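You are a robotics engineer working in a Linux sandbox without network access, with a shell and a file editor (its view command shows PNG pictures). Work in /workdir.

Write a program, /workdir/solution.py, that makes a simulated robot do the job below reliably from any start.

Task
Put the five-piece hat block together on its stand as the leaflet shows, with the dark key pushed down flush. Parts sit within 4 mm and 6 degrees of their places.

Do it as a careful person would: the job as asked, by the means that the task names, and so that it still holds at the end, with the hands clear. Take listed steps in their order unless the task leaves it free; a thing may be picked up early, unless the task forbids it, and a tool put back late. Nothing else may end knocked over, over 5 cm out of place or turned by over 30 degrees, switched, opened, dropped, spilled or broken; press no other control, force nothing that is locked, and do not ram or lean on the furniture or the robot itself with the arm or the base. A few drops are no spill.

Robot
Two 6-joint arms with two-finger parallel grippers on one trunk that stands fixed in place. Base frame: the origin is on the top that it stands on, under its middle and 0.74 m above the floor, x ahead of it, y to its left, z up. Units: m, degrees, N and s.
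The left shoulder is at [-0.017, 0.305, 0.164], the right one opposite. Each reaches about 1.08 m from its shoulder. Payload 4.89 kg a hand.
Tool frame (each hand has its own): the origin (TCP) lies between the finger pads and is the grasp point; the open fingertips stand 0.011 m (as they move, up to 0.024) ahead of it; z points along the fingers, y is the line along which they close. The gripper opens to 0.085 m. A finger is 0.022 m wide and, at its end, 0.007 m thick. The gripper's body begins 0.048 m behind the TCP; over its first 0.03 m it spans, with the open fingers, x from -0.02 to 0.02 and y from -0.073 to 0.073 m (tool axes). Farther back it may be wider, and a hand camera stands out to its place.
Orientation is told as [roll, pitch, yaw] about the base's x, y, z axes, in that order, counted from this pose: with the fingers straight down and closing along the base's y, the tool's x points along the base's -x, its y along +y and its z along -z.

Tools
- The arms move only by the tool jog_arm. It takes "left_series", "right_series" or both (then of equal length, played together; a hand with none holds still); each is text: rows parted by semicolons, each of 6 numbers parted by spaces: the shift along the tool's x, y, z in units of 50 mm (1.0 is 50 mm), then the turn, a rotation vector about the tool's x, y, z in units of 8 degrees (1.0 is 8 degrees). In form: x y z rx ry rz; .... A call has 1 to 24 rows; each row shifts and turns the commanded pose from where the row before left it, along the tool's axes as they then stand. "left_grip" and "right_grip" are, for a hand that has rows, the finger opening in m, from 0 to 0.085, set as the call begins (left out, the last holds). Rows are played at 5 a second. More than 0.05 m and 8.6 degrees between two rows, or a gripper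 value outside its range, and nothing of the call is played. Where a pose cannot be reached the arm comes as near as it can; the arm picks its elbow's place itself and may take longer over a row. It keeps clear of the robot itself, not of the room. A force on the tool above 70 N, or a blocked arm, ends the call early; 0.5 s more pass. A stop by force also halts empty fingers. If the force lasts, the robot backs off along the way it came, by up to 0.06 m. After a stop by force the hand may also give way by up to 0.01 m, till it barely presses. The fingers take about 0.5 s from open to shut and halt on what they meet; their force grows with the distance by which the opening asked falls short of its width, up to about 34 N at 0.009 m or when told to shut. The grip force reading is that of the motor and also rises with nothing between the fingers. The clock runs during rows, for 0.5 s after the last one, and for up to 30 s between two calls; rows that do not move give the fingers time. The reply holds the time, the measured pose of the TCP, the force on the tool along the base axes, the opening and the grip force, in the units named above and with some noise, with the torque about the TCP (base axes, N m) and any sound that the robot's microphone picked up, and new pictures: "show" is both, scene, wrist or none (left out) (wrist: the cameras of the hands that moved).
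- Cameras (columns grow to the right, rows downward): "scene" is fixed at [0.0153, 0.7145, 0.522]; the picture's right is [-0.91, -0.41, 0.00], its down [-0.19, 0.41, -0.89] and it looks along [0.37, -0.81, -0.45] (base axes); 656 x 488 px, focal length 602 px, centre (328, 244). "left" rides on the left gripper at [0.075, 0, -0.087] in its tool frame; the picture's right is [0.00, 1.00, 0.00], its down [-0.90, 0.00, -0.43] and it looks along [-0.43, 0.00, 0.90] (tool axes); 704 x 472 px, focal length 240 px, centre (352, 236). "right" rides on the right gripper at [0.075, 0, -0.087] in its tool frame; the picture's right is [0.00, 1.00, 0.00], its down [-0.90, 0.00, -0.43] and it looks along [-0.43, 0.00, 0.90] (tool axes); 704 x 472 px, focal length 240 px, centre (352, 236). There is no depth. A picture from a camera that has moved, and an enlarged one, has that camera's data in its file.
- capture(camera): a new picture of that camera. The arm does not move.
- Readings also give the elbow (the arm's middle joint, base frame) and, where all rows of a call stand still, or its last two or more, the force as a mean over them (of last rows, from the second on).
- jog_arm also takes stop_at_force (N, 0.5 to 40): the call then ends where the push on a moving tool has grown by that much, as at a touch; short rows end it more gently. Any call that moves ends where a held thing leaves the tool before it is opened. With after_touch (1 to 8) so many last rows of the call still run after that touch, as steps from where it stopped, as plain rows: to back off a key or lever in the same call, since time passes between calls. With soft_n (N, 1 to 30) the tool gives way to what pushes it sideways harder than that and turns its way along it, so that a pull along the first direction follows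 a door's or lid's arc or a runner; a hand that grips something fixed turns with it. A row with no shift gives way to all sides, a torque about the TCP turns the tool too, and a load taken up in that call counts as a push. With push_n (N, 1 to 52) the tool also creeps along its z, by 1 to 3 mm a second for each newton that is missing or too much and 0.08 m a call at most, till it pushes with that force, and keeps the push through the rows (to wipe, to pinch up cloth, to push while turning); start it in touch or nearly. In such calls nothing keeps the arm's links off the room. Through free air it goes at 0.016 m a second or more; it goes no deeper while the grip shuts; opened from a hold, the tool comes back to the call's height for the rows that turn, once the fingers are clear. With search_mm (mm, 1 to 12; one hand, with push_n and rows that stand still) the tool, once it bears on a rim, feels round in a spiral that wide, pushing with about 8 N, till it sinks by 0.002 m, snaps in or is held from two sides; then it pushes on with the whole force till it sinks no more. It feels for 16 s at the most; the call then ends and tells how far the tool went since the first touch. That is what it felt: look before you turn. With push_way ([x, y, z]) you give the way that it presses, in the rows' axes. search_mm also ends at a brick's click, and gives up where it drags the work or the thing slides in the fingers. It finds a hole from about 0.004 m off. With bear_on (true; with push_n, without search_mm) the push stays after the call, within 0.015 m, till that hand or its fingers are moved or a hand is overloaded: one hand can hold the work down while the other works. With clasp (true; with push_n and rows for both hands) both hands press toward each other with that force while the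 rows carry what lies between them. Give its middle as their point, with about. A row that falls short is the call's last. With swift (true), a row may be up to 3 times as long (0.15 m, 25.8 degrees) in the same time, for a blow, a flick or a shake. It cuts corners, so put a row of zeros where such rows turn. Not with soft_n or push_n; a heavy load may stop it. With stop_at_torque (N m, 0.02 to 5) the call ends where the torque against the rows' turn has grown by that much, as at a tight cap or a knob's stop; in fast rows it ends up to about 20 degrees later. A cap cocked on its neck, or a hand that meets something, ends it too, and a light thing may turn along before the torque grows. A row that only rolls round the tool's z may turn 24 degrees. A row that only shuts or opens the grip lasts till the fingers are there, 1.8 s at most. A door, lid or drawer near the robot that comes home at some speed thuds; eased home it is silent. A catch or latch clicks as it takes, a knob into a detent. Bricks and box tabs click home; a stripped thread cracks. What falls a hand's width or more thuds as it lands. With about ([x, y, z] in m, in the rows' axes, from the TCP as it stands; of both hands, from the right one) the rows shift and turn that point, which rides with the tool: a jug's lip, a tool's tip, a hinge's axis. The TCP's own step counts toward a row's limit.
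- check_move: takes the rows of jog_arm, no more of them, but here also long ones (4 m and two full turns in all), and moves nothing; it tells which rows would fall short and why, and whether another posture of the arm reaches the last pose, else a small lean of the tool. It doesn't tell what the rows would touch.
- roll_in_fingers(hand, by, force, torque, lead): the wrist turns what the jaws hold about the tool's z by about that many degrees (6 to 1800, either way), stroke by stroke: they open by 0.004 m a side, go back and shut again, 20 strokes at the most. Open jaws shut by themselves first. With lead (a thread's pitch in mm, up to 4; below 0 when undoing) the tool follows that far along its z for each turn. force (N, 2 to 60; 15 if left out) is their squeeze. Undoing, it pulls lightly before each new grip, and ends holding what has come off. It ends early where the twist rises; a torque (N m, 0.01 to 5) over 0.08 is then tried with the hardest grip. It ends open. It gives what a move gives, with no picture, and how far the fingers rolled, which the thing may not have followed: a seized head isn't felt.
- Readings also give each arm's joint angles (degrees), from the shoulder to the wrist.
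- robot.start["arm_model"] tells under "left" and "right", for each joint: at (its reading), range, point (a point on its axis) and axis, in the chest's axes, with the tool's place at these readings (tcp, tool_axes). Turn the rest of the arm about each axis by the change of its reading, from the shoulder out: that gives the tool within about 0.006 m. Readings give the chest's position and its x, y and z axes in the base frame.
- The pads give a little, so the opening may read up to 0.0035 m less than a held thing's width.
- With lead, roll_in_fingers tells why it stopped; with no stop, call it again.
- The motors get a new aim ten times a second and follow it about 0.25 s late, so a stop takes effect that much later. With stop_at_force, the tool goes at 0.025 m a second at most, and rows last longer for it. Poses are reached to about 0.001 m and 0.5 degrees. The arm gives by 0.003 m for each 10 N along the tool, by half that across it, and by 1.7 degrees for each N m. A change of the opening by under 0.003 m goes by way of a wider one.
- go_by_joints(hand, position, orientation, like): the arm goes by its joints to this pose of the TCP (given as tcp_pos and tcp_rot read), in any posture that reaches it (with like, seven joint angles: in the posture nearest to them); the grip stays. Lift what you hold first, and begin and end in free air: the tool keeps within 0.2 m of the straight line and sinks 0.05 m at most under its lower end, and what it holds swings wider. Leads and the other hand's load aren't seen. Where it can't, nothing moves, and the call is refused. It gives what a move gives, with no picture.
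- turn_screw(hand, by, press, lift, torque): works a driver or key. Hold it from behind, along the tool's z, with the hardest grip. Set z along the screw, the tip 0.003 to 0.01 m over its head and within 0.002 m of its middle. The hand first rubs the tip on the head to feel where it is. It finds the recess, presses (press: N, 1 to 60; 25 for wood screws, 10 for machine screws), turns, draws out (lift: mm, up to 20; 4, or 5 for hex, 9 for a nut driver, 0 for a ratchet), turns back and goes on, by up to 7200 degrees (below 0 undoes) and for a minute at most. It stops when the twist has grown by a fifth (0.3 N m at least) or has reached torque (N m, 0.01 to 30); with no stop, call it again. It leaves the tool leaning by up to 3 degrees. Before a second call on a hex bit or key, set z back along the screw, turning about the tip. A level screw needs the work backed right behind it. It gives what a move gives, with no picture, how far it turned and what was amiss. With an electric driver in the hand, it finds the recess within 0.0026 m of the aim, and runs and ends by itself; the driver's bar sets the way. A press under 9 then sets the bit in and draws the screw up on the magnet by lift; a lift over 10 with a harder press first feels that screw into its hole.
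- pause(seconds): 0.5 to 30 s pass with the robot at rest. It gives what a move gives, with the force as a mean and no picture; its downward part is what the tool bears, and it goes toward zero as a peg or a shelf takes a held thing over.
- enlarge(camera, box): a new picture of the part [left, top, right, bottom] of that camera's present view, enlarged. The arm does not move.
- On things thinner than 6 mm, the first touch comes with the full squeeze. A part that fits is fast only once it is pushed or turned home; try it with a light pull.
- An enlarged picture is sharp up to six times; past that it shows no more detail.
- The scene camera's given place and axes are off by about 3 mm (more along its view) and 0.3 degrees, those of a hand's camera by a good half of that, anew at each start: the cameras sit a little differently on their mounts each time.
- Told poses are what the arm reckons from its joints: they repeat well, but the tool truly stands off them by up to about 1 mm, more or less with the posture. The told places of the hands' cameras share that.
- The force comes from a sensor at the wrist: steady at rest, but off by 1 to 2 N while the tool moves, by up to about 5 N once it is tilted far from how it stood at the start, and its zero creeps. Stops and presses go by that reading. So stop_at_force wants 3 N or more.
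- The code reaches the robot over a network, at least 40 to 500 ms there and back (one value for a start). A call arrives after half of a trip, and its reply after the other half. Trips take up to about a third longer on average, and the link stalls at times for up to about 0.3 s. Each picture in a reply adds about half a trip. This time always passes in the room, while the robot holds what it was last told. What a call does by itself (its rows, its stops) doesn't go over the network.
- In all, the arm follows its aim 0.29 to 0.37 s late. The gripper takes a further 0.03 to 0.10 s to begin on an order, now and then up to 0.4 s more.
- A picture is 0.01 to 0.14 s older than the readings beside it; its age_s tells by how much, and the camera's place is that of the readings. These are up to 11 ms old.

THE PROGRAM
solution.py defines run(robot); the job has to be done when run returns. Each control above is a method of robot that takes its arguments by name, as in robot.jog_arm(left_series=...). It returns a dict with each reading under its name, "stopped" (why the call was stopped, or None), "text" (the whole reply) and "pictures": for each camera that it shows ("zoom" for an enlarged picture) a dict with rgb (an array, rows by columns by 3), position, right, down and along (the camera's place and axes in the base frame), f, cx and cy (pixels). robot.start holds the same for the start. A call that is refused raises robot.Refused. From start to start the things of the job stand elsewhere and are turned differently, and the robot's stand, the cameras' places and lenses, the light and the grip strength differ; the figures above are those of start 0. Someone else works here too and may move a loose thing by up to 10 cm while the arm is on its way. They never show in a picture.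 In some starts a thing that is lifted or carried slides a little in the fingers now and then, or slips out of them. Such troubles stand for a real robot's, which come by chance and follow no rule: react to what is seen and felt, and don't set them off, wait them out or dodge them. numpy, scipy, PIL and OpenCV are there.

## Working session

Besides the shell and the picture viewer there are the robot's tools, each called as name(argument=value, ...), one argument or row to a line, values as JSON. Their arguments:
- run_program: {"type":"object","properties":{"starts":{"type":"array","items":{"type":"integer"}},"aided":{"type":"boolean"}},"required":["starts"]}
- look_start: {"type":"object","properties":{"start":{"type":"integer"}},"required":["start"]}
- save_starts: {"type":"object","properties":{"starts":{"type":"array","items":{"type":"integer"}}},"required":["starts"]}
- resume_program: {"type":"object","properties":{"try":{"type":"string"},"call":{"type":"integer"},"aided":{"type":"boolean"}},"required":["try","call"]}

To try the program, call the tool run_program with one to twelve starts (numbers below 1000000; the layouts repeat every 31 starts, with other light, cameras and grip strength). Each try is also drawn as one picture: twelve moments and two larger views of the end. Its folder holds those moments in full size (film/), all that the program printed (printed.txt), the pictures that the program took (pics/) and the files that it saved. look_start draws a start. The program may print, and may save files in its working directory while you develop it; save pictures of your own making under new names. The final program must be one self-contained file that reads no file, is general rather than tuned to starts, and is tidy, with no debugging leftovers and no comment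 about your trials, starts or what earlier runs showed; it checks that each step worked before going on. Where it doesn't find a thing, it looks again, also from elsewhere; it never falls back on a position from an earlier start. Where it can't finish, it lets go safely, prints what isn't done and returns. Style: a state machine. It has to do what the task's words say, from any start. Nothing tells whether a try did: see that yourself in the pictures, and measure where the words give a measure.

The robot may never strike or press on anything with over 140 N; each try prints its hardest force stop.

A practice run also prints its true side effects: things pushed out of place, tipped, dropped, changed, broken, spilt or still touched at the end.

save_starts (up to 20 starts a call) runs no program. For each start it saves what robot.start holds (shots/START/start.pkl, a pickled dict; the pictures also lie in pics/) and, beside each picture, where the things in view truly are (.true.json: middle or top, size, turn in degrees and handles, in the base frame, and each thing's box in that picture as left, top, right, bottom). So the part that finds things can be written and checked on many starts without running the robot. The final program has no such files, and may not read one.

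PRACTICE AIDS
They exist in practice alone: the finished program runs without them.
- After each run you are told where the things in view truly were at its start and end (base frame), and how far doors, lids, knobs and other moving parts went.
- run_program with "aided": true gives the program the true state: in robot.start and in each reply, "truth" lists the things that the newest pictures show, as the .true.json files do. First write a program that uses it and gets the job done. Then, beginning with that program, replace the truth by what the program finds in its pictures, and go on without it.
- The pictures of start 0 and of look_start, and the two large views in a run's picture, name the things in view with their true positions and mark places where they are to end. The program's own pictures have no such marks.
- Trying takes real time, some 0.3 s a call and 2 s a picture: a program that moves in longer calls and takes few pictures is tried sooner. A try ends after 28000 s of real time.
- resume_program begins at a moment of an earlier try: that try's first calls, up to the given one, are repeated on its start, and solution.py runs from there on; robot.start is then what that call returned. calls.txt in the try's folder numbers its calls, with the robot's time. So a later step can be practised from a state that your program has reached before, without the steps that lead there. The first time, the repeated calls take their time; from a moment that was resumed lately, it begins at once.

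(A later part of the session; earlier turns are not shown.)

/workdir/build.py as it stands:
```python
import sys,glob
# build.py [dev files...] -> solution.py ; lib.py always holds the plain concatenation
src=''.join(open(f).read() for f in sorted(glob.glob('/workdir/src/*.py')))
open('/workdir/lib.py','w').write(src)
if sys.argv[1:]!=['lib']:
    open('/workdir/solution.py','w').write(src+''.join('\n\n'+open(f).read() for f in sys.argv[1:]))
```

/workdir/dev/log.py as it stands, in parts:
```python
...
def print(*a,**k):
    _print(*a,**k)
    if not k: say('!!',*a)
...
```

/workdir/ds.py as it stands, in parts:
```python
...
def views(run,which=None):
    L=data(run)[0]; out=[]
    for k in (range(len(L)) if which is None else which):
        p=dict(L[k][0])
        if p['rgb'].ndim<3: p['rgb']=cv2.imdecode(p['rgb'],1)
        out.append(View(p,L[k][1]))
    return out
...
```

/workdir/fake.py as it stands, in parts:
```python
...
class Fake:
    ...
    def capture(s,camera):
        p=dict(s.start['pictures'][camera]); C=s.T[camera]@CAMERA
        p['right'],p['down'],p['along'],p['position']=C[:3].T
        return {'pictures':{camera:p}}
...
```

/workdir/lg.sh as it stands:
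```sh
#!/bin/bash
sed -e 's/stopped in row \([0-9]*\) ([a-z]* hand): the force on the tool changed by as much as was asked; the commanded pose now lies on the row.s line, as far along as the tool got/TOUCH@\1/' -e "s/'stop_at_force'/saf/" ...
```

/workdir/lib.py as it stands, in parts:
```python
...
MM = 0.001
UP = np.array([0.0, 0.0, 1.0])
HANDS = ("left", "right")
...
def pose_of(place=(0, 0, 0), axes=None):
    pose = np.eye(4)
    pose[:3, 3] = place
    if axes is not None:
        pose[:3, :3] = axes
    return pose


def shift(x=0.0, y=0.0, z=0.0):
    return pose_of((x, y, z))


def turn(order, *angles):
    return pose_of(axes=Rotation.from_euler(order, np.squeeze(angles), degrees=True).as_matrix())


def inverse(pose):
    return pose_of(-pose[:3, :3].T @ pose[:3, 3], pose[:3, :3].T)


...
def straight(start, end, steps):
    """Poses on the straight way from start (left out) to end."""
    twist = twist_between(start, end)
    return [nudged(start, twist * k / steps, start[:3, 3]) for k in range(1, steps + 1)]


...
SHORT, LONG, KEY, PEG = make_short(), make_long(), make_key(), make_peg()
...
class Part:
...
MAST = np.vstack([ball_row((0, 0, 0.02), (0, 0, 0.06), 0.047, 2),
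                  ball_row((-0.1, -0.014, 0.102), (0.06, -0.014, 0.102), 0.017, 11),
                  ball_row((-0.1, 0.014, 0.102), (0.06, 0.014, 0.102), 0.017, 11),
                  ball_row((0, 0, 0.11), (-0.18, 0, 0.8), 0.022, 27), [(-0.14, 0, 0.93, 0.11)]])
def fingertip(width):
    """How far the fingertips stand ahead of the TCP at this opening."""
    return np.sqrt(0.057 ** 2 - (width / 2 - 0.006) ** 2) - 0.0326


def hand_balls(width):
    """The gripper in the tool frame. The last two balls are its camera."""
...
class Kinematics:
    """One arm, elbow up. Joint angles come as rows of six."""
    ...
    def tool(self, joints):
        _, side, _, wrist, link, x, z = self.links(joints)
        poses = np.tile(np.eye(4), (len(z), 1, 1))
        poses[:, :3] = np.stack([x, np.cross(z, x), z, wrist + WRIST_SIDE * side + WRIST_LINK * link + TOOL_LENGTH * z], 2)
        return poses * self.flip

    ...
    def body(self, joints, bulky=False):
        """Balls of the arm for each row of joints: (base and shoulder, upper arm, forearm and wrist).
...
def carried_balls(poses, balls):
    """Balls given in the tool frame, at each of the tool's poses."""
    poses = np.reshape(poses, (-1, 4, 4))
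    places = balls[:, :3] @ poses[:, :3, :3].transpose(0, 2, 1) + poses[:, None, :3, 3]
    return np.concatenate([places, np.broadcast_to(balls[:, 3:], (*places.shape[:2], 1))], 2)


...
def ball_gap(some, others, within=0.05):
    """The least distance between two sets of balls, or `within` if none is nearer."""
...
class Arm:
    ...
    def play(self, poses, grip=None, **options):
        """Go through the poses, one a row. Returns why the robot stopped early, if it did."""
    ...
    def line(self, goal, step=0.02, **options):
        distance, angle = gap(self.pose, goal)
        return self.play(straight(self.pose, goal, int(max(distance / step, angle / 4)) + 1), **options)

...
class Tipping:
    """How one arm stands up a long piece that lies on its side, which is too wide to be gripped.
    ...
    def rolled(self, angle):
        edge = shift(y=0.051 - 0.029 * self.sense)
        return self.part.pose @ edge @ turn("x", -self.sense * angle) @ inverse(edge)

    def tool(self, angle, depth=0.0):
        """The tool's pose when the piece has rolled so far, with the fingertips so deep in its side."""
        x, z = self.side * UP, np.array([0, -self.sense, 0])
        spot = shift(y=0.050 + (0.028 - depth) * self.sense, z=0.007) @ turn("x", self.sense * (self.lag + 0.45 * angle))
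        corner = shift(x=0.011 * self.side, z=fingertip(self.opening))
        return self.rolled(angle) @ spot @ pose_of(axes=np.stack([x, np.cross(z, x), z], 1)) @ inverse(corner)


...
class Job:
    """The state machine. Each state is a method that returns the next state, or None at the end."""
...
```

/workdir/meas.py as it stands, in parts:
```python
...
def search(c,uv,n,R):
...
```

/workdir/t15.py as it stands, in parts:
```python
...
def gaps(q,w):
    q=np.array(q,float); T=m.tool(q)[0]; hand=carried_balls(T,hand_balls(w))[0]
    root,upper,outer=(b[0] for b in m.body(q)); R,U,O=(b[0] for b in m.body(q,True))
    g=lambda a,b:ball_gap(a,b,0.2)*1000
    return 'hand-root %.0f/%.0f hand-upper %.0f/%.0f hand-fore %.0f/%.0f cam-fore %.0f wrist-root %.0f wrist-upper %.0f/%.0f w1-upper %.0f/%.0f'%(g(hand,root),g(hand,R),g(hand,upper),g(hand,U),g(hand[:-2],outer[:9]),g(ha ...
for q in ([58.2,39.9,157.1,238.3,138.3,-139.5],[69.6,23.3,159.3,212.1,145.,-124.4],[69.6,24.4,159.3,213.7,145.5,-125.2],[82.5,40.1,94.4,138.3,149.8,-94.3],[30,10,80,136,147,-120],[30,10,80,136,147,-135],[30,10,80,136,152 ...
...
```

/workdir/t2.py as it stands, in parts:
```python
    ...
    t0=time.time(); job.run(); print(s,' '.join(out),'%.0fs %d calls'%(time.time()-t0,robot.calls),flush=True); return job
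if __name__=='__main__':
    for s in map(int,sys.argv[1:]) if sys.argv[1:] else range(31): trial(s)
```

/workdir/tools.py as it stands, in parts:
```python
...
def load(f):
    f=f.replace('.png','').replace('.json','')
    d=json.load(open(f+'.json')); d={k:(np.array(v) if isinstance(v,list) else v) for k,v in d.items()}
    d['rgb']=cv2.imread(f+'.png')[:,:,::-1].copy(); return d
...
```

resume_program(
  try="022_start64",
  call=2,
)

```text
start 64: the program ran to its end; ended at 413 s after 2007 calls; force stops 0; side effects: none; picture: runs/025_start64/film.png
truly, at the start (base frame, m): hat block stand middle [0.352, 0.064, 0.015], turned -92.0 degrees; oval block collar middle [0.36, 0.396, 0.02], turned -89.0 degrees; brass block peg middle [0.362, 0.219, 0.032], turned 166.0 degrees; long block piece middle [0.335, -0.336, 0.063], turned 88.0 degrees; short block piece middle [0.372, -0.253, 0.063], turned 104.0 degrees; long block piece middle [0.237, -0.144, 0.063], turned 90.0 degrees; short block piece middle [0.432, -0.113, 0.063], turned -2.0 degrees; dark block key middle [0.097, 0.032, 0.032], turned 174.0 degrees; hat block leaflet middle [0.6, 0.06, 0.133], turned -90.0 degrees; collar board middle [0.345, 0.336, 0.01], turned -91.0 degrees; block piece board middle [0.35, -0.235, 0.004], turned -90.0 degrees
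truly, at the end (base frame, m): hat block stand middle [0.352, 0.064, 0.015], turned -92.0 degrees; oval block collar middle [0.36, 0.396, 0.02], turned -89.0 degrees; brass block peg middle [0.362, 0.219, 0.032], turned 166.0 degrees; long block piece middle [0.335, -0.336, 0.063], turned 88.0 degrees; short block piece middle [0.372, -0.253, 0.063], turned 104.0 degrees; long block piece middle [0.237, -0.144, 0.063], turned 90.0 degrees; short block piece middle [0.432, -0.113, 0.063], turned -2.0 degrees; dark block key middle [0.097, 0.032, 0.032], turned 174.0 degrees
[array([-44.6,   0.2,  29.7,  29.9,  90.3,   0.3]), array([-45.2,   0.1,  30. ,  29.9,  89.8,  -0.3])]
[array([-44.6,   0.2,  29.7,  29.9,  90.3,   0.3]), array([-45.2,   0.1,  30. ,  29.9,  89.8,  -0.3])]
[array([-44.6,   0.2,  29.7,  29.9,  90.3,   0.3]), array([ 80.1, -15. ,  50.2,  35.1,  90. ,   0.1])]
[array([ 80.1, -15. ,  50. ,  35.1,  90.3,   0.2]), array([-44.9,   0. ,  30.1,  29.8,  89.9,   0. ])]
2000 dict_keys(['stopped', 'text', 'every row is in reach', 'pictures'])
```

```bash
cd /workdir && cat > t16.py <<'EOF'
import pickle,re,numpy as np,collections
from lib import *
out=pickle.load(open('runs/025_start64/self2.pkl','rb'))
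print(collections.Counter(re.sub(r'.*\(row \d+: ([^;)]*).*',r'\1',o[2].replace('\n',' '))[:80] for o in out))
hb=hand_balls(0.085)
def gaps(hand,q,oq):
    m=Kinematics(hand); o=Kinematics([h for h in HANDS if h!=hand][0])
    T=m.tool(q)[0]; H=carried_balls(T,hb)[0]
    R,U,O=(b[0] for b in m.body(q,True)); oR,oU,oO=(b[0] for b in o.body(oq,True))
    A={'hand':H[:-2],'cam':H[-2:],'fore':O[:9],'w1':O[9:14],'w2':O[14:18],'w3':O[18:],'up':U}
    B={'root':R,'upper':U[:12],'mast':MAST,'oroot':oR,'oupper':oU,'oouter':oO}
    d={a+'-'+b:ball_gap(A[a],B[b],0.2)*1000 for a in A for b in B if not (a in('up','fore') and b=='upper') and (a,b)!=('up','root')}
    d['hand-fore']=ball_gap(H,O[:9],0.2)*1000
    return d
if __name__=='__main__':
  for hand,J,text,oq in out:
    m=re.search(r'\(row (\d+): ([^;)]*); short by ([\d.]+)',text)
    if m:
        k=int(m[1])-1; d=gaps(hand,J[k],oq)
        print(hand[0],k,m[2][-8:],m[3],J[k].round(),'o%.0f'%oq[0],(Kinematics(hand).tool(J[k])[0,:3,3]*1000).round(),' '.join('%s %.0f'%x for x in sorted(d.items(),key=lambda x:x[1])[:4]))
EOF
python3 t16.py | head -120
```

```text
Counter({'every row is in reach': 1993, "the arm would meet the robot's body": 7})
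r 23 t's body 0.007 [  56.  -33.  159.  119.   88. -167.] o-45 [  29. -214.   34.] w2-upper -37 w1-upper -13 fore-root -12 w1-root -10
r 23 t's body 0.009 [-20. -51. 160. 105.  46.  86.] o-45 [ 287. -180.  129.] w2-upper -32 fore-root -16 w1-root -14 w1-upper -14
r 23 t's body 0.01 [-12. -53. 160. 106.  51. -91.] o-45 [ 252. -169.  118.] w2-upper -34 fore-root -16 w1-root -15 w1-upper -14
r 23 t's body 0.006 [  -9.  -35.  159.  124.   90. -171.] o-45 [ 259. -317.   49.] w2-upper -38 w1-upper -12 fore-root -11 w1-root -10
l 23 t's body 0.014 [  25.   -5.  145.   93.  102. -157.] o-45 [120. 298.  50.] hand-root 16 hand-upper 44 w2-upper 52 hand-fore 70
l 23 t's body 0.004 [ 31. -40. 159. 119.  90.  76.] o-45 [134. 218.  57.] w2-upper -35 w1-upper -11 fore-root -11 w1-root -9
r 22 t's body 0.008 [ 69.  55.  54. 110.  90. 166.] o80 [232. 392.  31.] up-mast 15 hand-oroot 16 w3-oroot 32 w2-oroot 48
```

```bash
cd /workdir && python3 - <<'EOF'
from t16 import *
C=pickle.load(open('runs/024_start120/calls.pkl','rb'))
for i,h in ((550,'left'),(596,'right'),(601,'right')):
    r=C[i][2]; q=np.delete(r[h+'_joint angles'],2); oq=np.delete(r[[x for x in HANDS if x!=h][0]+'_joint angles'],2)
    d=gaps(h,q,oq); print(i,q,oq,' '.join('%s %.0f'%x for x in sorted(d.items(),key=lambda x:x[1])[:7]))
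# accepted end postures: least gaps
ok=[(h,J[-1],oq) for h,J,t,oq in out if 'every' in t]
D=[gaps(*o) for o in ok]
for k in D[0]:
    v=np.sort([d[k] for d in D]); 
    if v[0]<40: print(k,v[:8].round())
Q=np.array([o[1] for o in ok]); print(np.sort(Q[:,2])[-30:].round(1)); print(np.sort(Q[:,3])[-30:].round())
print(Q[Q[:,3]>200].round())
EOF
```

```text
Counter({'every row is in reach': 1993, "the arm would meet the robot's body": 7})
550 [  72.3   39.    82.9  122.1   90.3 -112.6] [ 79.5 -14.8  49.6  34.6  89.8  -0.5] hand-oroot 10 w3-oroot 18 w2-oroot 43 up-mast 43 hand-fore 82 cam-oroot 99 w3-oupper 102
596 [  58.2   39.9  157.1  238.3  138.3 -139.5] [-45.1   0.3  29.6  29.7  90.   -0.3] w2-upper -4 w3-upper -1 w1-upper 1 fore-root 13 hand-fore 14 w1-root 14 w2-root 18
601 [  69.6   23.3  159.3  212.1  145.  -124.4] [-45.1   0.3  29.6  29.7  90.   -0.3] w2-upper -31 w1-upper -12 w2-root -9 hand-fore 2 fore-root 6 w1-root 7 w3-upper 36
hand-root [ 4. 11. 11. 13. 13. 13. 13. 14.]
hand-upper [3. 5. 5. 5. 5. 6. 6. 6.]
hand-mast [8. 8. 9. 9. 9. 9. 9. 9.]
hand-oroot [13. 13. 13. 14. 14. 14. 14. 15.]
hand-oupper [ 9. 10. 10. 11. 11. 15. 15. 16.]
cam-root [10. 11. 13. 19. 20. 21. 21. 23.]
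cam-upper [ 3.  4.  5.  5.  7.  8.  9. 10.]
cam-mast [ 9. 10. 11. 11. 11. 12. 12. 13.]
cam-oroot [10. 13. 13. 13. 14. 18. 20. 22.]
cam-oupper [ 9. 11. 11. 12. 12. 14. 15. 15.]
fore-root [-9. -8. -7. -7. -6. -5. -4. -4.]
fore-mast [-12.  47.  75.  77.  80.  80.  81.  83.]
w1-root [-7. -7. -6. -6. -5. -4. -3. -3.]
w1-upper [-14. -11. -11. -10. -10.  -9.  -9.  -9.]
w1-mast [-13. -12. -10. -10.  -8.  -4.  -3.  -3.]
w1-oroot [12. 17. 19. 25. 25. 26. 27. 30.]
w1-oupper [ 4.  5. 10. 10. 10. 13. 15. 16.]
w2-root [-6. -4. -3. -2. -2. -1. -1. -0.]
w2-upper [-38. -37. -36. -36. -36. -36. -35. -35.]
w2-mast [-15. -14. -14. -14. -13. -13. -13. -13.]
w2-oroot [12. 13. 14. 14. 15. 15. 15. 19.]
w2-oupper [4. 4. 5. 5. 8. 8. 9. 9.]
w3-root [15. 42. 44. 46. 47. 47. 48. 48.]
w3-upper [-30. -30. -21. -20. -15. -11. -11.  -6.]
w3-mast [-15. -13. -13. -12. -11.  -8.  -8.  -7.]
w3-oroot [10. 11. 13. 13. 14. 14. 15. 15.]
w3-oupper [ 3.  5.  7.  7.  8.  8.  8. 10.]
up-mast [-8. -6. -5. -4. -2. -1. -1. -1.]
hand-fore [-6. -2. -2. -1.  0.  2.  2.  2.]
[158.1 158.1 158.1 158.1 158.1 158.2 158.2 158.2 158.3 158.3 158.3 158.3
 158.4 158.4 158.4 158.5 158.5 158.6 158.6 158.7 158.7 158.7 158.7 158.7
 158.8 159.  159.  159.1 159.1 159.6]
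[227. 228. 229. 230. 231. 232. 232. 233. 233. 233. 234. 235. 237. 237.
 238. 239. 240. 241. 242. 242. 242. 245. 246. 247. 248. 249. 250. 251.
 251. 255.]
[[   5.   15.  150.  212.   52.  -63.]
 [   2.   25.  158.  242.   84.  -13.]
 [  25.   29.  153.  242.   92.    1.]
 [  62.   21.  137.  207.   67.  -19.]
 [  42.   20.  151.  227.   70.  -13.]
 [  61.   30.  133.  216.   69.  -15.]
 [  52.   20.  150.  205.   78.  158.]
 [  39.   33.  148.  250.   71.  173.]
 [   2.   40.  157.  251.   29.  148.]
 [  73.   31.  154.  237.  129.   26.]
 [  55.   38.  138.  226.   71.  -15.]
 [  43.    1.  155.  202.   85.   -5.]
 [  50.   37.  147.  245.  113. -168.]
 [  33.   32.  159.  235.  110.   20.]
 [  41.   23.  149.  233.   77.   -7.]
 [  58.   40.  134.  233.   85.   -3.]
 [  11.    1.  158.  204.   97.    7.]
 [  62.   51.   97.  214.  121. -167.]
 [  43.   18.  142.  209.  124. -154.]
 [  21.   43.  148.  231.   29.  133.]
 [  22.   21.  160.  237.   88.   -1.]
 [  53.   23.  157.  232.  134.   28.]
 [  57.   39.  127.  212.   70.  161.]
 [  33.   37.  137.  242.  137.   17.]
 [   9.   16.  157.  202.   28. -141.]
 [  62.   29.  140.  206.  129. -140.]
 [  52.   41.  117.  226.  135.   99.]
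 [  54.   45.  103.  200.   78.   -9.]
 [  17.   33.  151.  232.   76.   30.]
 [  24.   17.  153.  207.   98.   10.]
 [  54.   40.  129.  222.   66.  -17.]
 [   7.   39.  146.  223.  138. -136.]
 [  41.   10.  156.  205.   84.   -8.]
 [  54.   27.  131.  201.   80.  -83.]
 [   4.   19.  156.  217.  133. -143.]
 [  59.   33.  124.  209.  125. -155.]
 [  14.   16.  151.  201.   72.  156.]
 [  64.   24.  136.  211.   88.   -2.]
 [  -6.   38.  153.  251.  121.   16.]
 [ -17.   11.  157.  204.   39.  132.]
 [  58.   36.  119.  211.  120. -162.]
 [  37.   21.  150.  217.  105. -167.]
 [  59.   37.  145.  249.  115. -170.]
 [  10.   36.  153.  248.   67.   73.]
 [  25.   38.  151.  234.  120. -139.]
 [  35.   27.  156.  239.   68.  165.]
 [  65.   36.  151.  215.  139. -126.]
 [  54.   30.  129.  216.  107.   -4.]
 [  80.   20.  155.  225.  114.  -97.]
 [  53.   38.  133.  214.  122.   30.]
 [  51.   31.  136.  207.   37.  137.]
 [  14.   37.  156.  240.   44.  131.]
 [  34.   30.  153.  238.   56.  -22.]
 [  55.   42.  103.  207.   87.   49.]
 [  22.   27.  159.  230.  114. -156.]
 [  59.   32.  138.  210.   52.  145.]
 [  41.    1.  158.  204.   72.  163.]
 [  38.   37.  158.  247.  102. -171.]
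 [   8.   10.  152.  204.  129. -146.]
 [  65.   19.  156.  211.  111. -153.]
 [  72.   25.  150.  228.  123. -158.]
 [  53.   32.  139.  212.   66.  155.]
 [  54.   30.  137.  219.   43.  -37.]
 [ -21.   21.  157.  208.   68.  -33.]
 [  56.   49.   96.  201.   86.   -3.]
 [  59.   29.  150.  246.  109. -172.]
 [  59.   21.  148.  203.  131. -135.]
 [  16.    9.  146.  205.   91.    1.]
 [  70.   31.  155.  224.  131.   40.]
 [  49.   37.  116.  204.   59.  157.]
 [  50.   26.  149.  224.   61.  -22.]
 [  61.   42.  110.  219.  105. -174.]
 [  57.   32.  132.  225.   98.  154.]
 [  66.   27.  127.  210.   86. -116.]
 [  13.   28.  154.  241.   73.  172.]
 [  75.   50.   93.  201.  143.   26.]
 [  67.   26.  142.  229.  114. -167.]
 [  58.   42.  121.  217.  143.   30.]
 [  55.   33.  130.  204.   29.   70.]
 [  46.   21.  141.  209.   48.  -31.]
 [  60.   31.  141.  233.   93.   84.]
 [ -27.   15.  159.  214.   39.  137.]
 [  64.   28.  134.  221.   88.   75.]
 [  43.   25.  151.  214.   30. -133.]
 [  57.   32.  120.  200.   60.  156.]
 [  53.   18.  147.  215.   64.  -20.]
 [  25.   40.  157.  255.   43.  157.]
 [ -28.    9.  157.  206.   86.   -5.]
 [  10.   25.  153.  220.  115. -124.]
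 [  59.   35.  122.  213.   70.  167.]
 [  -2.   23.  155.  220.  121. -150.]
 [  61.   40.  117.  226.   56. -120.]
 [  48.   45.   94.  200.   69.  168.]
 [  22.   23.  151.  222.  133.  -69.]]
```

```bash
cd /workdir && for r in 019_start6 020_start6 021_start37; do echo $r; ./lg.sh $r | grep -A9 "== tip_up" | cut -c1-200; done; grep -l "== tip_up" runs/*/log.txt; python3 - <<'EOF'
import pickle,numpy as np
C=pickle.load(open('/workdir/runs/024_start99/calls.pkl','rb'))
for i in range(341,346): print(i,{k:v for k,v in C[i][2].items() if 'left' not in k and k not in('pictures','chest axes','chest position')})
EOF
```

```text
019_start6
020_start6
021_start37
== tip_up real 1288s cpu 98s
 play right 9 {saf: 6} -> None tcp [ 348. -411. 89.8] miss [0.8 0.2 0.3] F [-0.2 0.1 0.7] w 0.0355
 play right 8 {saf: 4} -> TOUCH@8 tcp [ 347.4 -411.4 79.9] miss [ 0.2 -0.2 4.4] F [ 0.5 -0.6 0.9] w 0.0355
 play right 24 {'push_n': 26} -> None tcp [ 348.8 -350.6 24.2] miss [ 0.6 -10.6 -10.2] F [ -6. -16.9 56.9] w 0.0381
 play right 11 {} -> stopped in row 11 (right hand): the held thing left the tool; the commanded pose is now the measured one tcp [ 349. -336.1 24.9] miss [ -0.1 2.1 -15. ] F [ 3.3 1.5 -1.2] w 0.0363
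 call 465 joints [ 17.2 8.3 143.2 138.2 125.2 -67.9]
== find real 1302s cpu 98s
 search long piece 4 (345.0 -451.9 1.3|0.3 0.2 -0.9) [ 346. -401. 57.] m0.43 1.0s
 at call 480
== choose real 1330s cpu 100s
runs/018_start6/log.txt
runs/021_start37/log.txt
runs/024_start99/log.txt
341 {'stopped': None, 'time': 580.9, 'right_tcp_pos': [0.3488, -0.3592, 0.089], 'right_tcp_rot': [0.2, -4.7, 88.7], 'right_contact_force': [-0.3, 1.0, 0.4], 'right_moment': [-0.16, 0.0, -0.03], 'right_width': 0.036, 'right_grasp_force': 0.0, 'right_joint angles': [-19.2, -22.5, 0.0, 147.2, 123.1, 85.6, -108.0], 'right_elbow': [-0.0911, -0.3599, 0.5569], "right joints allow a turn about the tool's z of": [280.0, -60.0]}
342 {'stopped': "stopped in row 7 (right hand): the force on the tool changed by as much as was asked; the commanded pose now lies on the row's line, as far along as the tool got", 'time': 583.0, 'right_tcp_pos': [0.3484, -0.3595, 0.0798], 'right_tcp_rot': [0.3, -4.7, 88.7], 'right_contact_force': [-0.2, 1.2, 1.1], 'right_moment': [-0.2, -0.04, -0.01], 'right_width': 0.036, 'right_grasp_force': 0.0, 'right_joint angles': [-19.3, -21.2, 0.0, 148.3, 125.4, 85.6, -108.1], 'right_elbow': [-0.083, -0.3631, 0.56], "right joints allow a turn about the tool's z of": [280.0, -60.0], 'stopped in row 7 (right hand)': "the force on the tool changed by as much as was asked; the commanded pose now lies on the row's line, as far along as the tool got"}
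343 {'stopped': 'stopped in row 24 (right hand): the force on the tool passed its limit at 70 N (the readings are from after the stop); the commanded pose is now the measured one', 'time': 588.7, 'right_tcp_pos': [0.351, -0.2951, 0.0325], 'right_tcp_rot': [0.4, 38.5, 89.2], 'right_contact_force': [0.9, 2.5, 3.1], 'right_moment': [0.02, -0.05, 0.05], 'right_width': 0.0363, 'right_grasp_force': 0.2, 'right_joint angles': [23.7, 9.8, 0.0, 137.2, 128.3, 124.3, -59.6], 'right_elbow': [0.123, -0.385, 0.5832], "right joints allow a turn about the tool's z of": [230.0, -110.0], 'stops so far': '1, the hardest at 70 N', 'stopped in row 24 (right hand)': 'the force on the tool passed its limit at 70 N (the readings are from after the stop); the commanded pose is now the measured one'}
344 {'stopped': None, 'time': 591.6, 'right_tcp_pos': [0.3503, -0.2836, 0.047], 'right_tcp_rot': [0.4, 38.3, 89.1], 'right_contact_force': [1.0, 0.5, 0.9], 'right_moment': [0.09, 0.0, -0.04], 'right_width': 0.036, 'right_grasp_force': 0.0, 'right_joint angles': [25.2, 8.1, 0.0, 135.2, 123.7, 123.6, -57.8], 'right_elbow': [0.1111, -0.3879, 0.5851], "right joints allow a turn about the tool's z of": [230.0, -110.0], 'stops so far': '1, the hardest at 70 N'}
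345 {'stopped': None, 'time': 593.2, 'right_tcp_pos': [0.3513, -0.2404, 0.1028], 'right_tcp_rot': [0.4, 38.4, 89.1], 'right_contact_force': [1.5, 0.5, 0.4], 'right_moment': [0.05, 0.09, -0.05], 'right_width': 0.036, 'right_grasp_force': 0.0, 'right_joint angles': [30.5, 4.5, 0.0, 126.4, 108.1, 121.7, -51.9], 'right_elbow': [0.085, -0.397, 0.5879], "right joints allow a turn about the tool's z of": [220.0, -120.0], 'stops so far': '1, the hardest at 70 N'}sed: can't read runs/019_start6/log.txt: No such file or directory
sed: can't read runs/020_start6/log.txt: No such file or directory
```

```bash
cd /workdir && cat > t17.py <<'EOF'
from ds import *
import sys
run=sys.argv[1]; ks=list(map(int,sys.argv[2:]))
V=views(run,ks); ims=[cv2.resize(v.rgb,(600,420))[...,::-1] for v in V]
while len(ims)%2: ims.append(ims[0]*0)
cv2.imwrite('v/m.png',np.vstack([np.hstack(ims[i:i+2]) for i in range(0,len(ims),2)]))
EOF
python3 t17.py 024_start99 60 62 71 72
```

```text
(no output)
```

View /workdir/v/m.png

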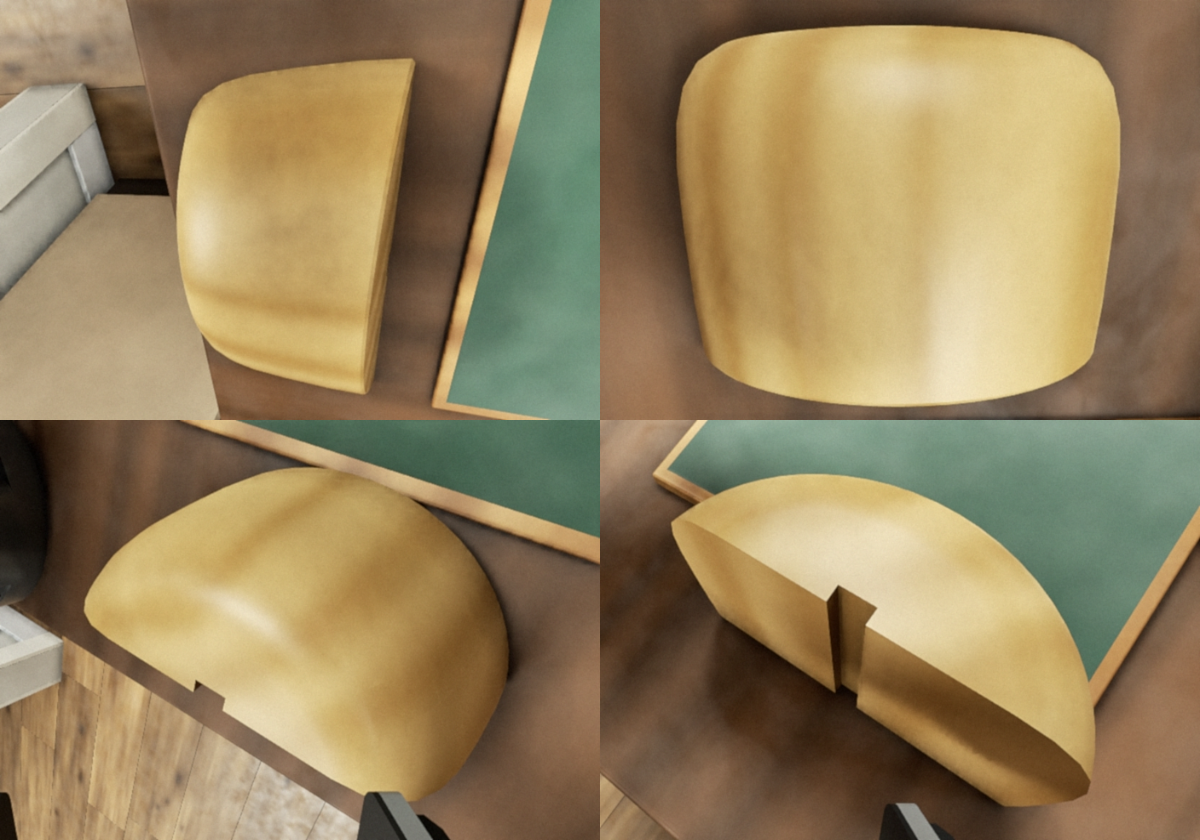

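```bash
cd /workdir && cat > dev/probe.py <<'EOF'
VARIANT='two'
POSE=[[0.99977, 0.0036, -0.02119, 0.34774], [-0.0212, 0.00328, -0.99977, -0.36192], [-0.00353, 0.99999, 0.00335, -0.02116], [0.0, 0.0, 0.0, 1.0]]
def run(robot):
    robot.start["pictures"]={h:{"f":240} for h in HANDS}
    job=Job(robot); arm=job.cell.arms[1]
    part=Part(LONG,np.array(POSE))
    def tell(*a):
        r=robot.capture(camera='scene')
        tr=[(x['centre'],x['yaw'],x['tilt']) for x in r.get('truth',[]) if 'long' in str(x) and x['centre'][1]<-0.1]
        print(*a,'F',arm.force,'tcp',(arm.pose[:3,3]*1000).round(1),'w',arm.width,tr)
    t=Tipping(arm,part,1,5)
    touch = (arm.pose - t.tool(0))[:3, 3] @ part.pose[:3, 1] * -t.sense
    tell('touch',touch)
    path=[t.tool(a,touch) for a in (0,0,0,*np.linspace(0,45,13))]
    s=arm.play(path,push_n=26,bear_on=True)
    off=(arm.pose-path[-1])[:3,3]
    tell('roll1',s,(off*1000).round(1))
    for a0 in range(45,75,6):
        path=[pose_of(off)@t.tool(a,touch) for a in (a0+3,a0+6)]
        s=arm.play(path,stop_at_force=10)
        tell('roll2',a0+6,s,((arm.pose-path[-1])[:3,3]*1000).round(1))
    arm.line(arm.pose @ shift(z=-0.02), step=0.002)
    tell('back')
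    arm.line(arm.pose @ shift(z=-0.07))
    tell('away')
EOF
python3 build.py dev/probe.py; ./lg.sh 021_start37 | grep -B3 "== tip_up" | cut -c1-250
```

```text
 long p q0.59/0.74 (346.6 -413.3 -20.4|89.9 0.3 -1.1) d [1.5 0.3 0.1] [-0.3 0. -0.1]
 at call 461
TIP right 1 5 [[0.99981, 0.00591, -0.01836, 0.34655], [-0.01838, 0.00174, -0.99983, -0.41333], [-0.00588, 0.99998, 0.00185, -0.02044], [0.0, 0.0, 0.0, 1.0]]
== tip_up real 1288s cpu 98s
```

resume_program(
  try="024_start99",
  call=342,
  aided=true,
)

```text
start 99: the program ran to its end; ended at 598 s after 17 calls; force stops 0; side effects: none; picture: runs/026_start99/film.png
truly, at the start (base frame, m): hat block stand middle [0.295, 0.11, 0.015], turned -90.0 degrees; oval block collar middle [0.281, 0.376, 0.02], turned -86.0 degrees; brass block peg middle [0.281, 0.376, 0.032], turned -86.0 degrees; long block piece middle [0.174, -0.206, 0.063], turned 168.0 degrees; short block piece middle [0.482, -0.239, 0.055], turned -98.0 degrees; long block piece middle [0.346, -0.416, 0.029], turned -175.0 degrees; short block piece middle [0.301, -0.196, 0.063], turned 152.0 degrees; dark block key middle [0.106, -0.02, 0.055], turned 151.0 degrees; hat block leaflet middle [0.558, 0.083, 0.133], turned -90.0 degrees; block piece board middle [0.3, -0.185, 0.004], turned -90.0 degrees
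truly, at the end (base frame, m): hat block stand middle [0.295, 0.11, 0.015], turned -90.0 degrees; oval block collar middle [0.294, 0.11, 0.036], turned -91.0 degrees; short block piece middle [0.232, 0.11, 0.085], turned 90.0 degrees; long block piece middle [0.346, -0.413, 0.029], turned -128.0 degrees; short block piece middle [0.358, 0.111, 0.085], turned -90.0 degrees; dark block key middle [0.106, -0.02, 0.055], turned 151.0 degrees; block piece board middle [0.3, -0.185, 0.004], turned -90.0 degrees; hat block leaflet middle [0.558, 0.083, 0.133], turned -90.0 degrees
touch 0.0010249939079953153 F [-0.2  1.2  1.1] tcp [ 348.4 -359.7   79.8] w 0.036 [([0.346, -0.416, 0.029], -155.0, 90)]
roll1 None [ -0.8   0.4 -11. ] F [1.  0.9 0.7] tcp [ 348.3 -309.2   51.5] w 0.036 [([0.346, -0.413, 0.029], -128.0, 90)]
roll2 51 None [ 0.7 -0.9 -3.8] F [0.4 0.9 0.7] tcp [ 349.1 -304.7   42.8] w 0.036 [([0.346, -0.413, 0.029], -128.0, 90)]
roll2 57 None [-0.4  0.  -0.3] F [0.7 0.7 0.2] tcp [ 348.1 -298.9   40.9] w 0.036 [([0.346, -0.413, 0.029], -128.0, 90)]
roll2 63 None [ 0.  -0.3  0.6] F [0.7 1.1 1.3] tcp [ 348.6 -294.8   36. ] w 0.036 [([0.346, -0.413, 0.029], -128.0, 90)]
roll2 69 stopped in row 2 (right hand): the force on the tool changed by as much as was asked; the commanded pose now lies on the row's line, as far along as the tool got [ 0.1 -1.9  4.3] F [1.1 0.1 1.4] tcp [ 348.7 -292.6   33.5] w 0.036 [([0.346, -0.413, 0.029], -128.0, 90)]
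roll2 75 stopped in row 2 (right hand): the force on the tool changed by as much as was asked; the commanded pose now lies on the row's line, as far along as the tool got [ 0.1 -4.5 10.7] F [0.6 1.3 0.4] tcp [ 348.8 -292.1   33.4] w 0.036 [([0.346, -0.413, 0.029], -128.0, 90)]
back F [1.1 0.7 0.5] tcp [ 349.  -282.    49.6] w 0.036 [([0.346, -0.413, 0.029], -128.0, 90)]
away F [0.6 0.7 0.5] tcp [ 349.3 -245.   109.2] w 0.036 [([0.346, -0.413, 0.029], -128.0, 90)]
```

```bash
cd /workdir && cat dev/tip.py | head -60; sed -n 1,80p phys.py
```

```text
def _choose(self):
    flat=[p for p in self.parts if lies_flat(p)]
    say('flat',[P(p.pose) for p in flat])
    if not flat or self.transfers>=2: return self.finish
    self.transfer=self.advance(flat[0]); say('tipping',self.transfer and (self.transfer.arm.hand,self.transfer.side,self.transfer.lag))
    return self.prepare if self.transfer else self.finish
Job.choose=_choose
_tu=Job.tip_up
def _tip(self):
    t=self.transfer; say('TIP at call',len(CALLS)-1,t.arm.hand,t.side,t.lag,t.part.pose.round(5).tolist()); return _tu(self)
Job.tip_up=_tip
"""my own rough physics model of the table (from measured geometry), for trying recoveries offline"""
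import os
os.environ['OMP_NUM_THREADS']='1'; os.environ['OPENBLAS_NUM_THREADS']='1'
import mujoco,numpy as np
from lib import *
def hulls(shape):
    if shape is COLLAR:
        r=np.array([oval(95+d,81+d,z,24) for d,z in ((0,0),(12,0),(12,22),(10,24),(2,24),(0,22))])*MM
        return [r[:,np.arange(k,k+2)%24].reshape(-1,3) for k in range(24)]
    if shape is STAND:
        r=np.array([oval(94+d,80+d,z,24) for d,z in ((34,0),(34,18),(29,24),(0,24),(0,28),(-2,30))])*MM
        return [r[:3].reshape(-1,3),r[3:].reshape(-1,3)]
    if shape in BOARDS:
        a,b=shape.corners[:,:2].max(0)/MM
        return [np.vstack([oblong(a,b,0),oblong(a,b,8)])*MM]+([np.vstack([oblong(15,15,8),oblong(15,15,20)])*MM] if shape is COLLAR_BOARD else [])
    if shape is LEAFLET: return [np.vstack([shape.corners,oblong(97,210,0)*MM])]
    if shape is KEY:
        return [np.vstack([oblong(28.5,18.5,0),oblong(31.5,21.5,8),oblong(31.5,21.5,110)])*MM,np.vstack([oblong(6,24,0),oblong(6,27,8),oblong(6,27,110)])*MM]
    return [shape.corners]
class World:
    def __init__(s,shapes,poses,mu=0.36):
        s.shapes=shapes; assets=[]; bodies=[]
        for i,sh in enumerate(shapes):
            g=''
            if sh is PEG: g='<geom type="cylinder" size=".008 .024" pos="0 0 .024" density="8400" condim="6" friction="%f .005 .0002"/>'%mu
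            else:
                for k,h in enumerate(hulls(sh)):
                    assets.append('<mesh name="m%d_%d" vertex="%s"/>'%(i,k,' '.join('%.5f'%v for v in h.ravel())))
                    g+='<geom type="mesh" mesh="m%d_%d" density="%d"/>'%(i,k,60 if sh is LEAFLET else 550)
            if sh is STAND: g+='<geom name="peg" type="cylinder" size=".008 .012" pos="0 0 .042" contype="0" conaffinity="2" density="1"/>'
            bodies.append('<body name="b%d"><freejoint/>%s</body>'%(i,g))
        fing=''.join('<geom name="f%d" pos="0 .05 .01" type="box" size=".011 .0035 .019" rgba=".1 .1 .1 1" contype="4" conaffinity="0"/><geom name="g%d" pos="0 .06 -.03" type="box" size=".011 .012 .012" rgba=".1 .1 .1 1" contype="4" conaffinity="0"/>'%(k,k) for k in (0,1))
        xml=f'''<mujoco><option timestep="0.002" cone="elliptic" impratio="5"><flag multiccd="enable"/></option>
        <default><geom friction="{mu} .005 .0001" solref=".006 1" conaffinity="5"/></default><asset>{''.join(assets)}</asset><worldbody>
        <geom type="box" size=".6 .55 .02" pos=".25 0 -.02"/><geom type="plane" size="3 3 .1" pos="0 0 -.74"/>
        <geom type="cylinder" size=".075 .1" pos=".06 -.42 .1"/><geom type="cylinder" size=".075 .1" pos=".06 .42 .1"/><geom type="cylinder" size=".045 .04" pos="0 0 .04"/>
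        {''.join(bodies)}
        <body name="hand" gravcomp="1" pos="0 0 2"><freejoint/><inertial pos="0 0 0" mass="1" diaginertia=".01 .01 .01"/>{fing}</body></worldbody></mujoco>'''
        s.m=mujoco.MjModel.from_xml_string(xml); s.d=mujoco.MjData(s.m); [s.m.dof_damping.__setitem__(slice(6*i+3,6*i+6),.003) for i,sh in enumerate(shapes) if sh is LONG]; s.n=len(shapes); s.aim=shift(z=2); s.force=np.zeros(3)
        for i,p in enumerate(poses): s.set(i,p)
        s.set(s.n,s.aim); s.fingers(.085)
    def set(s,i,T,v=(0,0,0,0,0,0)):
        s.d.qpos[7*i:7*i+7]=np.r_[T[:3,3],Rotation.from_matrix(T[:3,:3]).as_quat(scalar_first=True)]; s.d.qvel[6*i:6*i+6]=v
    def get(s,i):
        q=s.d.qpos[7*i:7*i+7]; return pose_of(q[:3],Rotation.from_quat(q[3:],scalar_first=True).as_matrix())
    def fingers(s,w):
        for k,y in enumerate((1,-1)):
            s.m.geom('f%d'%k).pos=(0,y*(w/2+.0035),fingertip(w)-.019); s.m.geom('g%d'%k).pos=(0,y*(w/2+.015),fingertip(w)-.052)
        s.m.body_bvhadr[-1]=-1
    def peg(s,on): s.m.geom('peg').conaffinity=5 if on else 2
    def step(s,t,hand=False):
        i=s.n
        for _ in range(int(t/.002)):
            if hand:
                e=twist_between(s.get(i),s.aim); v=s.d.qvel[6*i:6*i+6]; R=s.get(i)[:3,:3]
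                s.force=-10000*e[:3]
                s.d.xfrc_applied[-1]=np.r_[10000*e[:3]-150*v[:3],100*e[3:]-1.5*R@v[3:]]
            else: s.d.xfrc_applied[-1]=0
            mujoco.mj_step(s.m,s.d)
    def settle(s,most=4):
        for k in range(int(most/.2)):
            s.step(.2)
            v=np.abs(s.d.qvel[:6*s.n].reshape(-1,6)); v=v[np.abs(s.d.qpos[0:7*s.n:7])<1.5]
            if k>1 and v[:,:3].max()<.003 and v[:,3:].max()<.06: break
def sketch(parts,size=380,box=(-.05,.7,-.56,.5),extra=()):
    """two painter's views of the parts"""
    col={PEG:(40,200,230),COLLAR:(40,60,110),SHORT:(90,170,220),LONG:(120,200,240),KEY:(50,50,90),STAND:(80,140,200),LEAFLET:(230,230,230)}
    out=[]
    for V in (turn('z',90)[:3,:3],(turn('x',-60)@turn('z',90))[:3,:3]):
        faces=[]; c=np.array([(box[0]+box[1])/2,(box[2]+box[3])/2,0]); k=size/(box[3]-box[2])
        for p in parts:
            if p.pose is None: continue
            for h in hulls(p.shape):
                X=(apply(p.pose,h)-c)@V.T; H=ConvexHull(X)
                for t,e in zip(H.simplices,H.equations):
                    if e[2]>0: faces.append((X[t,2].mean()-(9 if p.shape in BOARDS else 5-X[:,2].max() if p.shape is STAND else 0),X[t,:2],np.array(col.get(p.shape,(80,130,70)))*(.65+.35*(e[:3]@(.4,.3,.86)))))
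        im=np.full((int(size*(.72 if not out else .5)),size,3),170,np.uint8)
        for _,t,cc in sorted(faces,key=lambda f:f[0]): cv2.fillConvexPoly(im,np.int32((t*(k,-k)+(size/2,im.shape[0]*(.5 if not out else .6)))*8),cc.tolist(),cv2.LINE_8,3)
        out.append(im)
    return np.vstack(out)
```

```bash
cd /workdir && cat > dev/probe.py <<'EOF'
POSE=[[0.99977, 0.0036, -0.02119, 0.34774], [-0.0212, 0.00328, -0.99977, -0.36192], [-0.00353, 0.99999, 0.00335, -0.02116], [0.0, 0.0, 0.0, 1.0]]
def run(robot):
    robot.start["pictures"]={h:{"f":240} for h in HANDS}
    job=Job(robot); arm=job.cell.arms[1]
    part=Part(LONG,np.array(POSE))
    def tell(*a):
        r=robot.capture(camera='scene')
        tr=[(x['centre'],x['tilt']) for x in r.get('truth',[]) if 'long' in str(x) and x['centre'][1]<-0.1]
        print(*a,'F',arm.force,'tcp',(arm.pose[:3,3]*1000).round(1),'w',arm.width,tr)
    t=Tipping(arm,part,1,5)
    touch = (arm.pose - t.tool(0))[:3, 3] @ part.pose[:3, 1] * -t.sense
    tell('touch',touch)
    last=arm.pose
    for a,p in [(0,4),(0,8),*((a,np.interp(a,(30,65),(8,16))) for a in range(5,71,5))]:
        goal=t.tool(a,touch+p*MM); arm.pose=last
        s=arm.play(straight(last,goal,2)); last=goal
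        tell(a,round(p),s,((arm.pose-goal)[:3,3]*1000).round(1))
    arm.line(arm.pose @ shift(z=-0.02), step=0.002)
    tell('back')
EOF
python3 build.py dev/probe.py
```

```text
(no output)
```

resume_program(
  try="024_start99",
  call=342,
  aided=true,
)

```text
start 99: the program ran to its end; ended at 607 s after 35 calls; force stops 0; side effects: none; picture: runs/027_start99/film.png
truly, at the start (base frame, m): hat block stand middle [0.295, 0.11, 0.015], turned -90.0 degrees; oval block collar middle [0.281, 0.376, 0.02], turned -86.0 degrees; brass block peg middle [0.281, 0.376, 0.032], turned -86.0 degrees; long block piece middle [0.174, -0.206, 0.063], turned 168.0 degrees; short block piece middle [0.482, -0.239, 0.055], turned -98.0 degrees; long block piece middle [0.346, -0.416, 0.029], turned -175.0 degrees; short block piece middle [0.301, -0.196, 0.063], turned 152.0 degrees; dark block key middle [0.106, -0.02, 0.055], turned 151.0 degrees; hat block leaflet middle [0.558, 0.083, 0.133], turned -90.0 degrees; block piece board middle [0.3, -0.185, 0.004], turned -90.0 degrees
truly, at the end (base frame, m): hat block stand middle [0.295, 0.11, 0.015], turned -90.0 degrees; oval block collar middle [0.294, 0.11, 0.036], turned -91.0 degrees; short block piece middle [0.232, 0.11, 0.085], turned 90.0 degrees; long block piece middle [0.346, -0.421, 0.029], turned -109.0 degrees; short block piece middle [0.358, 0.111, 0.085], turned -90.0 degrees; dark block key middle [0.106, -0.02, 0.055], turned 151.0 degrees; block piece board middle [0.3, -0.185, 0.004], turned -90.0 degrees; hat block leaflet middle [0.558, 0.083, 0.133], turned -90.0 degrees
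touch 0.0010249939079953153 F [-0.2  1.2  1.1] tcp [ 348.4 -359.7   79.8] w 0.036 [([0.346, -0.416, 0.029], 90)]
0 4 None [0.7 0.1 3.7] F [-2.6  2.  11.3] tcp [ 348.8 -359.6   79.5] w 0.0363 [([0.346, -0.416, 0.029], 90)]
0 8 None [0.3 0.4 7.3] F [-1.8  2.4 19.1] tcp [ 348.4 -359.3   79.1] w 0.0372 [([0.346, -0.416, 0.029], 90)]
5 8 None [ 0.7 -1.8  7.1] F [-2.8 -4.5 19.4] tcp [ 348.9 -356.2   78.9] w 0.0372 [([0.346, -0.416, 0.031], 88)]
10 8 None [ 0.7 -0.6  7.2] F [-2.6 -1.7 19.2] tcp [ 349.  -349.8   78.5] w 0.0372 [([0.346, -0.412, 0.036], 83)]
15 8 None [ 0.4 -0.7  7.4] F [-1.8  0.6 21.7] tcp [ 348.8 -344.6   77.8] w 0.0375 [([0.346, -0.41, 0.039], 78)]
20 8 None [0.7 0.1 7.5] F [-2.   1.8 21.4] tcp [ 349.2 -338.7   76.6] w 0.0375 [([0.346, -0.406, 0.043], 74)]
25 8 None [0.4 0.8 7.5] F [-1.7  3.6 21.2] tcp [ 349.1 -332.9   75. ] w 0.0372 [([0.346, -0.402, 0.047], 68)]
30 8 None [0.9 1.9 7.3] F [-1.   5.5 20.5] tcp [ 349.6 -326.9   72.7] w 0.0375 [([0.346, -0.398, 0.051], 63)]
35 9 None [0.5 2.7 8.2] F [-3.2 10.1 23.2] tcp [ 349.3 -322.    70.2] w 0.0375 [([0.347, -0.394, 0.053], 59)]
40 10 None [1.  3.7 8.9] F [-1.9 11.1 23.5] tcp [ 349.9 -317.3   67.2] w 0.0375 [([0.347, -0.39, 0.056], 54)]
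45 11 None [0.1 1.3 1.2] F [0.5 3.7 4.4] tcp [ 349.  -316.4   55.7] w 0.036 [([0.347, -0.385, 0.062], 36)]
50 13 stopped in row 2 (right hand): the held thing left the tool; the commanded pose is now the measured one [-0.4  0.3  1. ] F [0.7 0.7 0. ] tcp [ 348.6 -314.4   51.5] w 0.036 [([0.346, -0.431, 0.034], 87)]
55 14 None [-0.2  0.4  1.4] F [0.7 1.2 1.2] tcp [ 348.8 -311.7   47.7] w 0.036 [([0.346, -0.421, 0.029], 90)]
60 15 None [-0.2  0.4  2. ] F [0.5 0.9 0.7] tcp [ 348.9 -309.5   44. ] w 0.036 [([0.346, -0.421, 0.029], 90)]
65 16 None [-0.3  1.   1.8] F [0.5 0.6 1.1] tcp [ 348.8 -307.1   39.5] w 0.036 [([0.346, -0.421, 0.029], 90)]
70 16 None [0.4 0.4 1.5] F [0.7 0.7 0.5] tcp [ 349.5 -305.2   35.3] w 0.036 [([0.346, -0.421, 0.029], 90)]
back F [0.7 0.5 0.3] tcp [ 348.7 -294.    51.8] w 0.036 [([0.346, -0.421, 0.029], 90)]
```

```bash
cd /workdir && cat > dev/probe.py <<'EOF'
POSE=[[0.99977, 0.0036, -0.02119, 0.34774], [-0.0212, 0.00328, -0.99977, -0.36192], [-0.00353, 0.99999, 0.00335, -0.02116], [0.0, 0.0, 0.0, 1.0]]
ROWS=[(0,5),(0,9),(0,9),*((a,9) for a in range(5,31,5)),(45,14),(60,19)]
ERR=0.0
def _tool(self, angle, depth=0.0):
        x, z = self.side * UP, np.array([0, -self.sense, 0])
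        spot = shift(y=0.050 + (0.028 - depth) * self.sense, z=0.007+ERR) @ turn("x", self.sense * (self.lag + 0.58 * angle))
        corner = shift(x=0.011 * self.side, z=fingertip(self.opening))
        return self.rolled(angle) @ spot @ pose_of(axes=np.stack([x, np.cross(z, x), z], 1)) @ inverse(corner)
Tipping.tool=_tool
def run(robot):
    robot.start["pictures"]={h:{"f":240} for h in HANDS}
    job=Job(robot); arm=job.cell.arms[1]
    part=Part(LONG,np.array(POSE))
    def tell(*a):
        r=robot.capture(camera='scene')
        tr=[(x['centre'],x['tilt']) for x in r.get('truth',[]) if 'long' in str(x) and x['centre'][1]<-0.1]
        print(*a,'F',arm.force,'tcp',(arm.pose[:3,3]*1000).round(1),'w',arm.width,tr)
    t=Tipping(arm,part,1,5)
    arm.line(t.tool(0, -0.008), step=0.006, stop_at_force=6); arm.line(t.tool(0, 0.006), step=0.002, stop_at_force=4)
    touch = (arm.pose - t.tool(0))[:3, 3] @ part.pose[:3, 1] * -t.sense
    tell('touch',touch)
    path=[t.tool(a,touch+p*MM) for a,p in ROWS]
    s=arm.play(path)
    tell(s,((arm.pose-path[-1])[:3,3]*1000).round(1))
    arm.line(arm.pose @ shift(z=-0.02), step=0.002)
    tell('back')
    arm.line(arm.pose @ shift(z=-0.07))
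    tell('away')
EOF
python3 build.py dev/probe.py
```

```text
(no output)
```

resume_program(
  try="024_start99",
  call=340,
  aided=true,
)

```text
start 99: the program ran to its end; ended at 591 s after 9 calls; force stops 0; side effects: none; picture: runs/028_start99/film.png
truly, at the start (base frame, m): hat block stand middle [0.295, 0.11, 0.015], turned -90.0 degrees; oval block collar middle [0.281, 0.376, 0.02], turned -86.0 degrees; brass block peg middle [0.281, 0.376, 0.032], turned -86.0 degrees; long block piece middle [0.174, -0.206, 0.063], turned 168.0 degrees; short block piece middle [0.482, -0.239, 0.055], turned -98.0 degrees; long block piece middle [0.346, -0.416, 0.029], turned -175.0 degrees; short block piece middle [0.301, -0.196, 0.063], turned 152.0 degrees; dark block key middle [0.106, -0.02, 0.055], turned 151.0 degrees; hat block leaflet middle [0.558, 0.083, 0.133], turned -90.0 degrees; block piece board middle [0.3, -0.185, 0.004], turned -90.0 degrees
truly, at the end (base frame, m): hat block stand middle [0.295, 0.11, 0.015], turned -90.0 degrees; oval block collar middle [0.294, 0.11, 0.036], turned -91.0 degrees; short block piece middle [0.232, 0.11, 0.085], turned 90.0 degrees; long block piece middle [0.346, -0.358, 0.055], turned 90.0 degrees; short block piece middle [0.358, 0.111, 0.085], turned -90.0 degrees; dark block key middle [0.106, -0.02, 0.055], turned 151.0 degrees; block piece board middle [0.3, -0.185, 0.004], turned -90.0 degrees; hat block leaflet middle [0.558, 0.083, 0.133], turned -90.0 degrees
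touch 0.001125024907995318 F [-0.4  1.   1.4] tcp [ 348.3 -359.6   79.7] w 0.036 [([0.346, -0.416, 0.029], 90)]
None [0.3 0.3 0.2] F [ 0.7  1.7 -0.1] tcp [ 349.2 -315.5   42.8] w 0.036 [([0.347, -0.373, 0.061], 17)]
back F [-0.1  1.7  0.2] tcp [ 349.1 -308.8   61.4] w 0.036 [([0.346, -0.358, 0.055], 0)]
away F [0.1 1.6 0.1] tcp [ 349.7 -284.5  127.1] w 0.036 [([0.346, -0.358, 0.055], 0)]
```

```bash
cd /workdir && sed -i 's/^ERR=.*/ERR=0.003/' dev/probe.py && python3 build.py dev/probe.py
```

```text
(no output)
```

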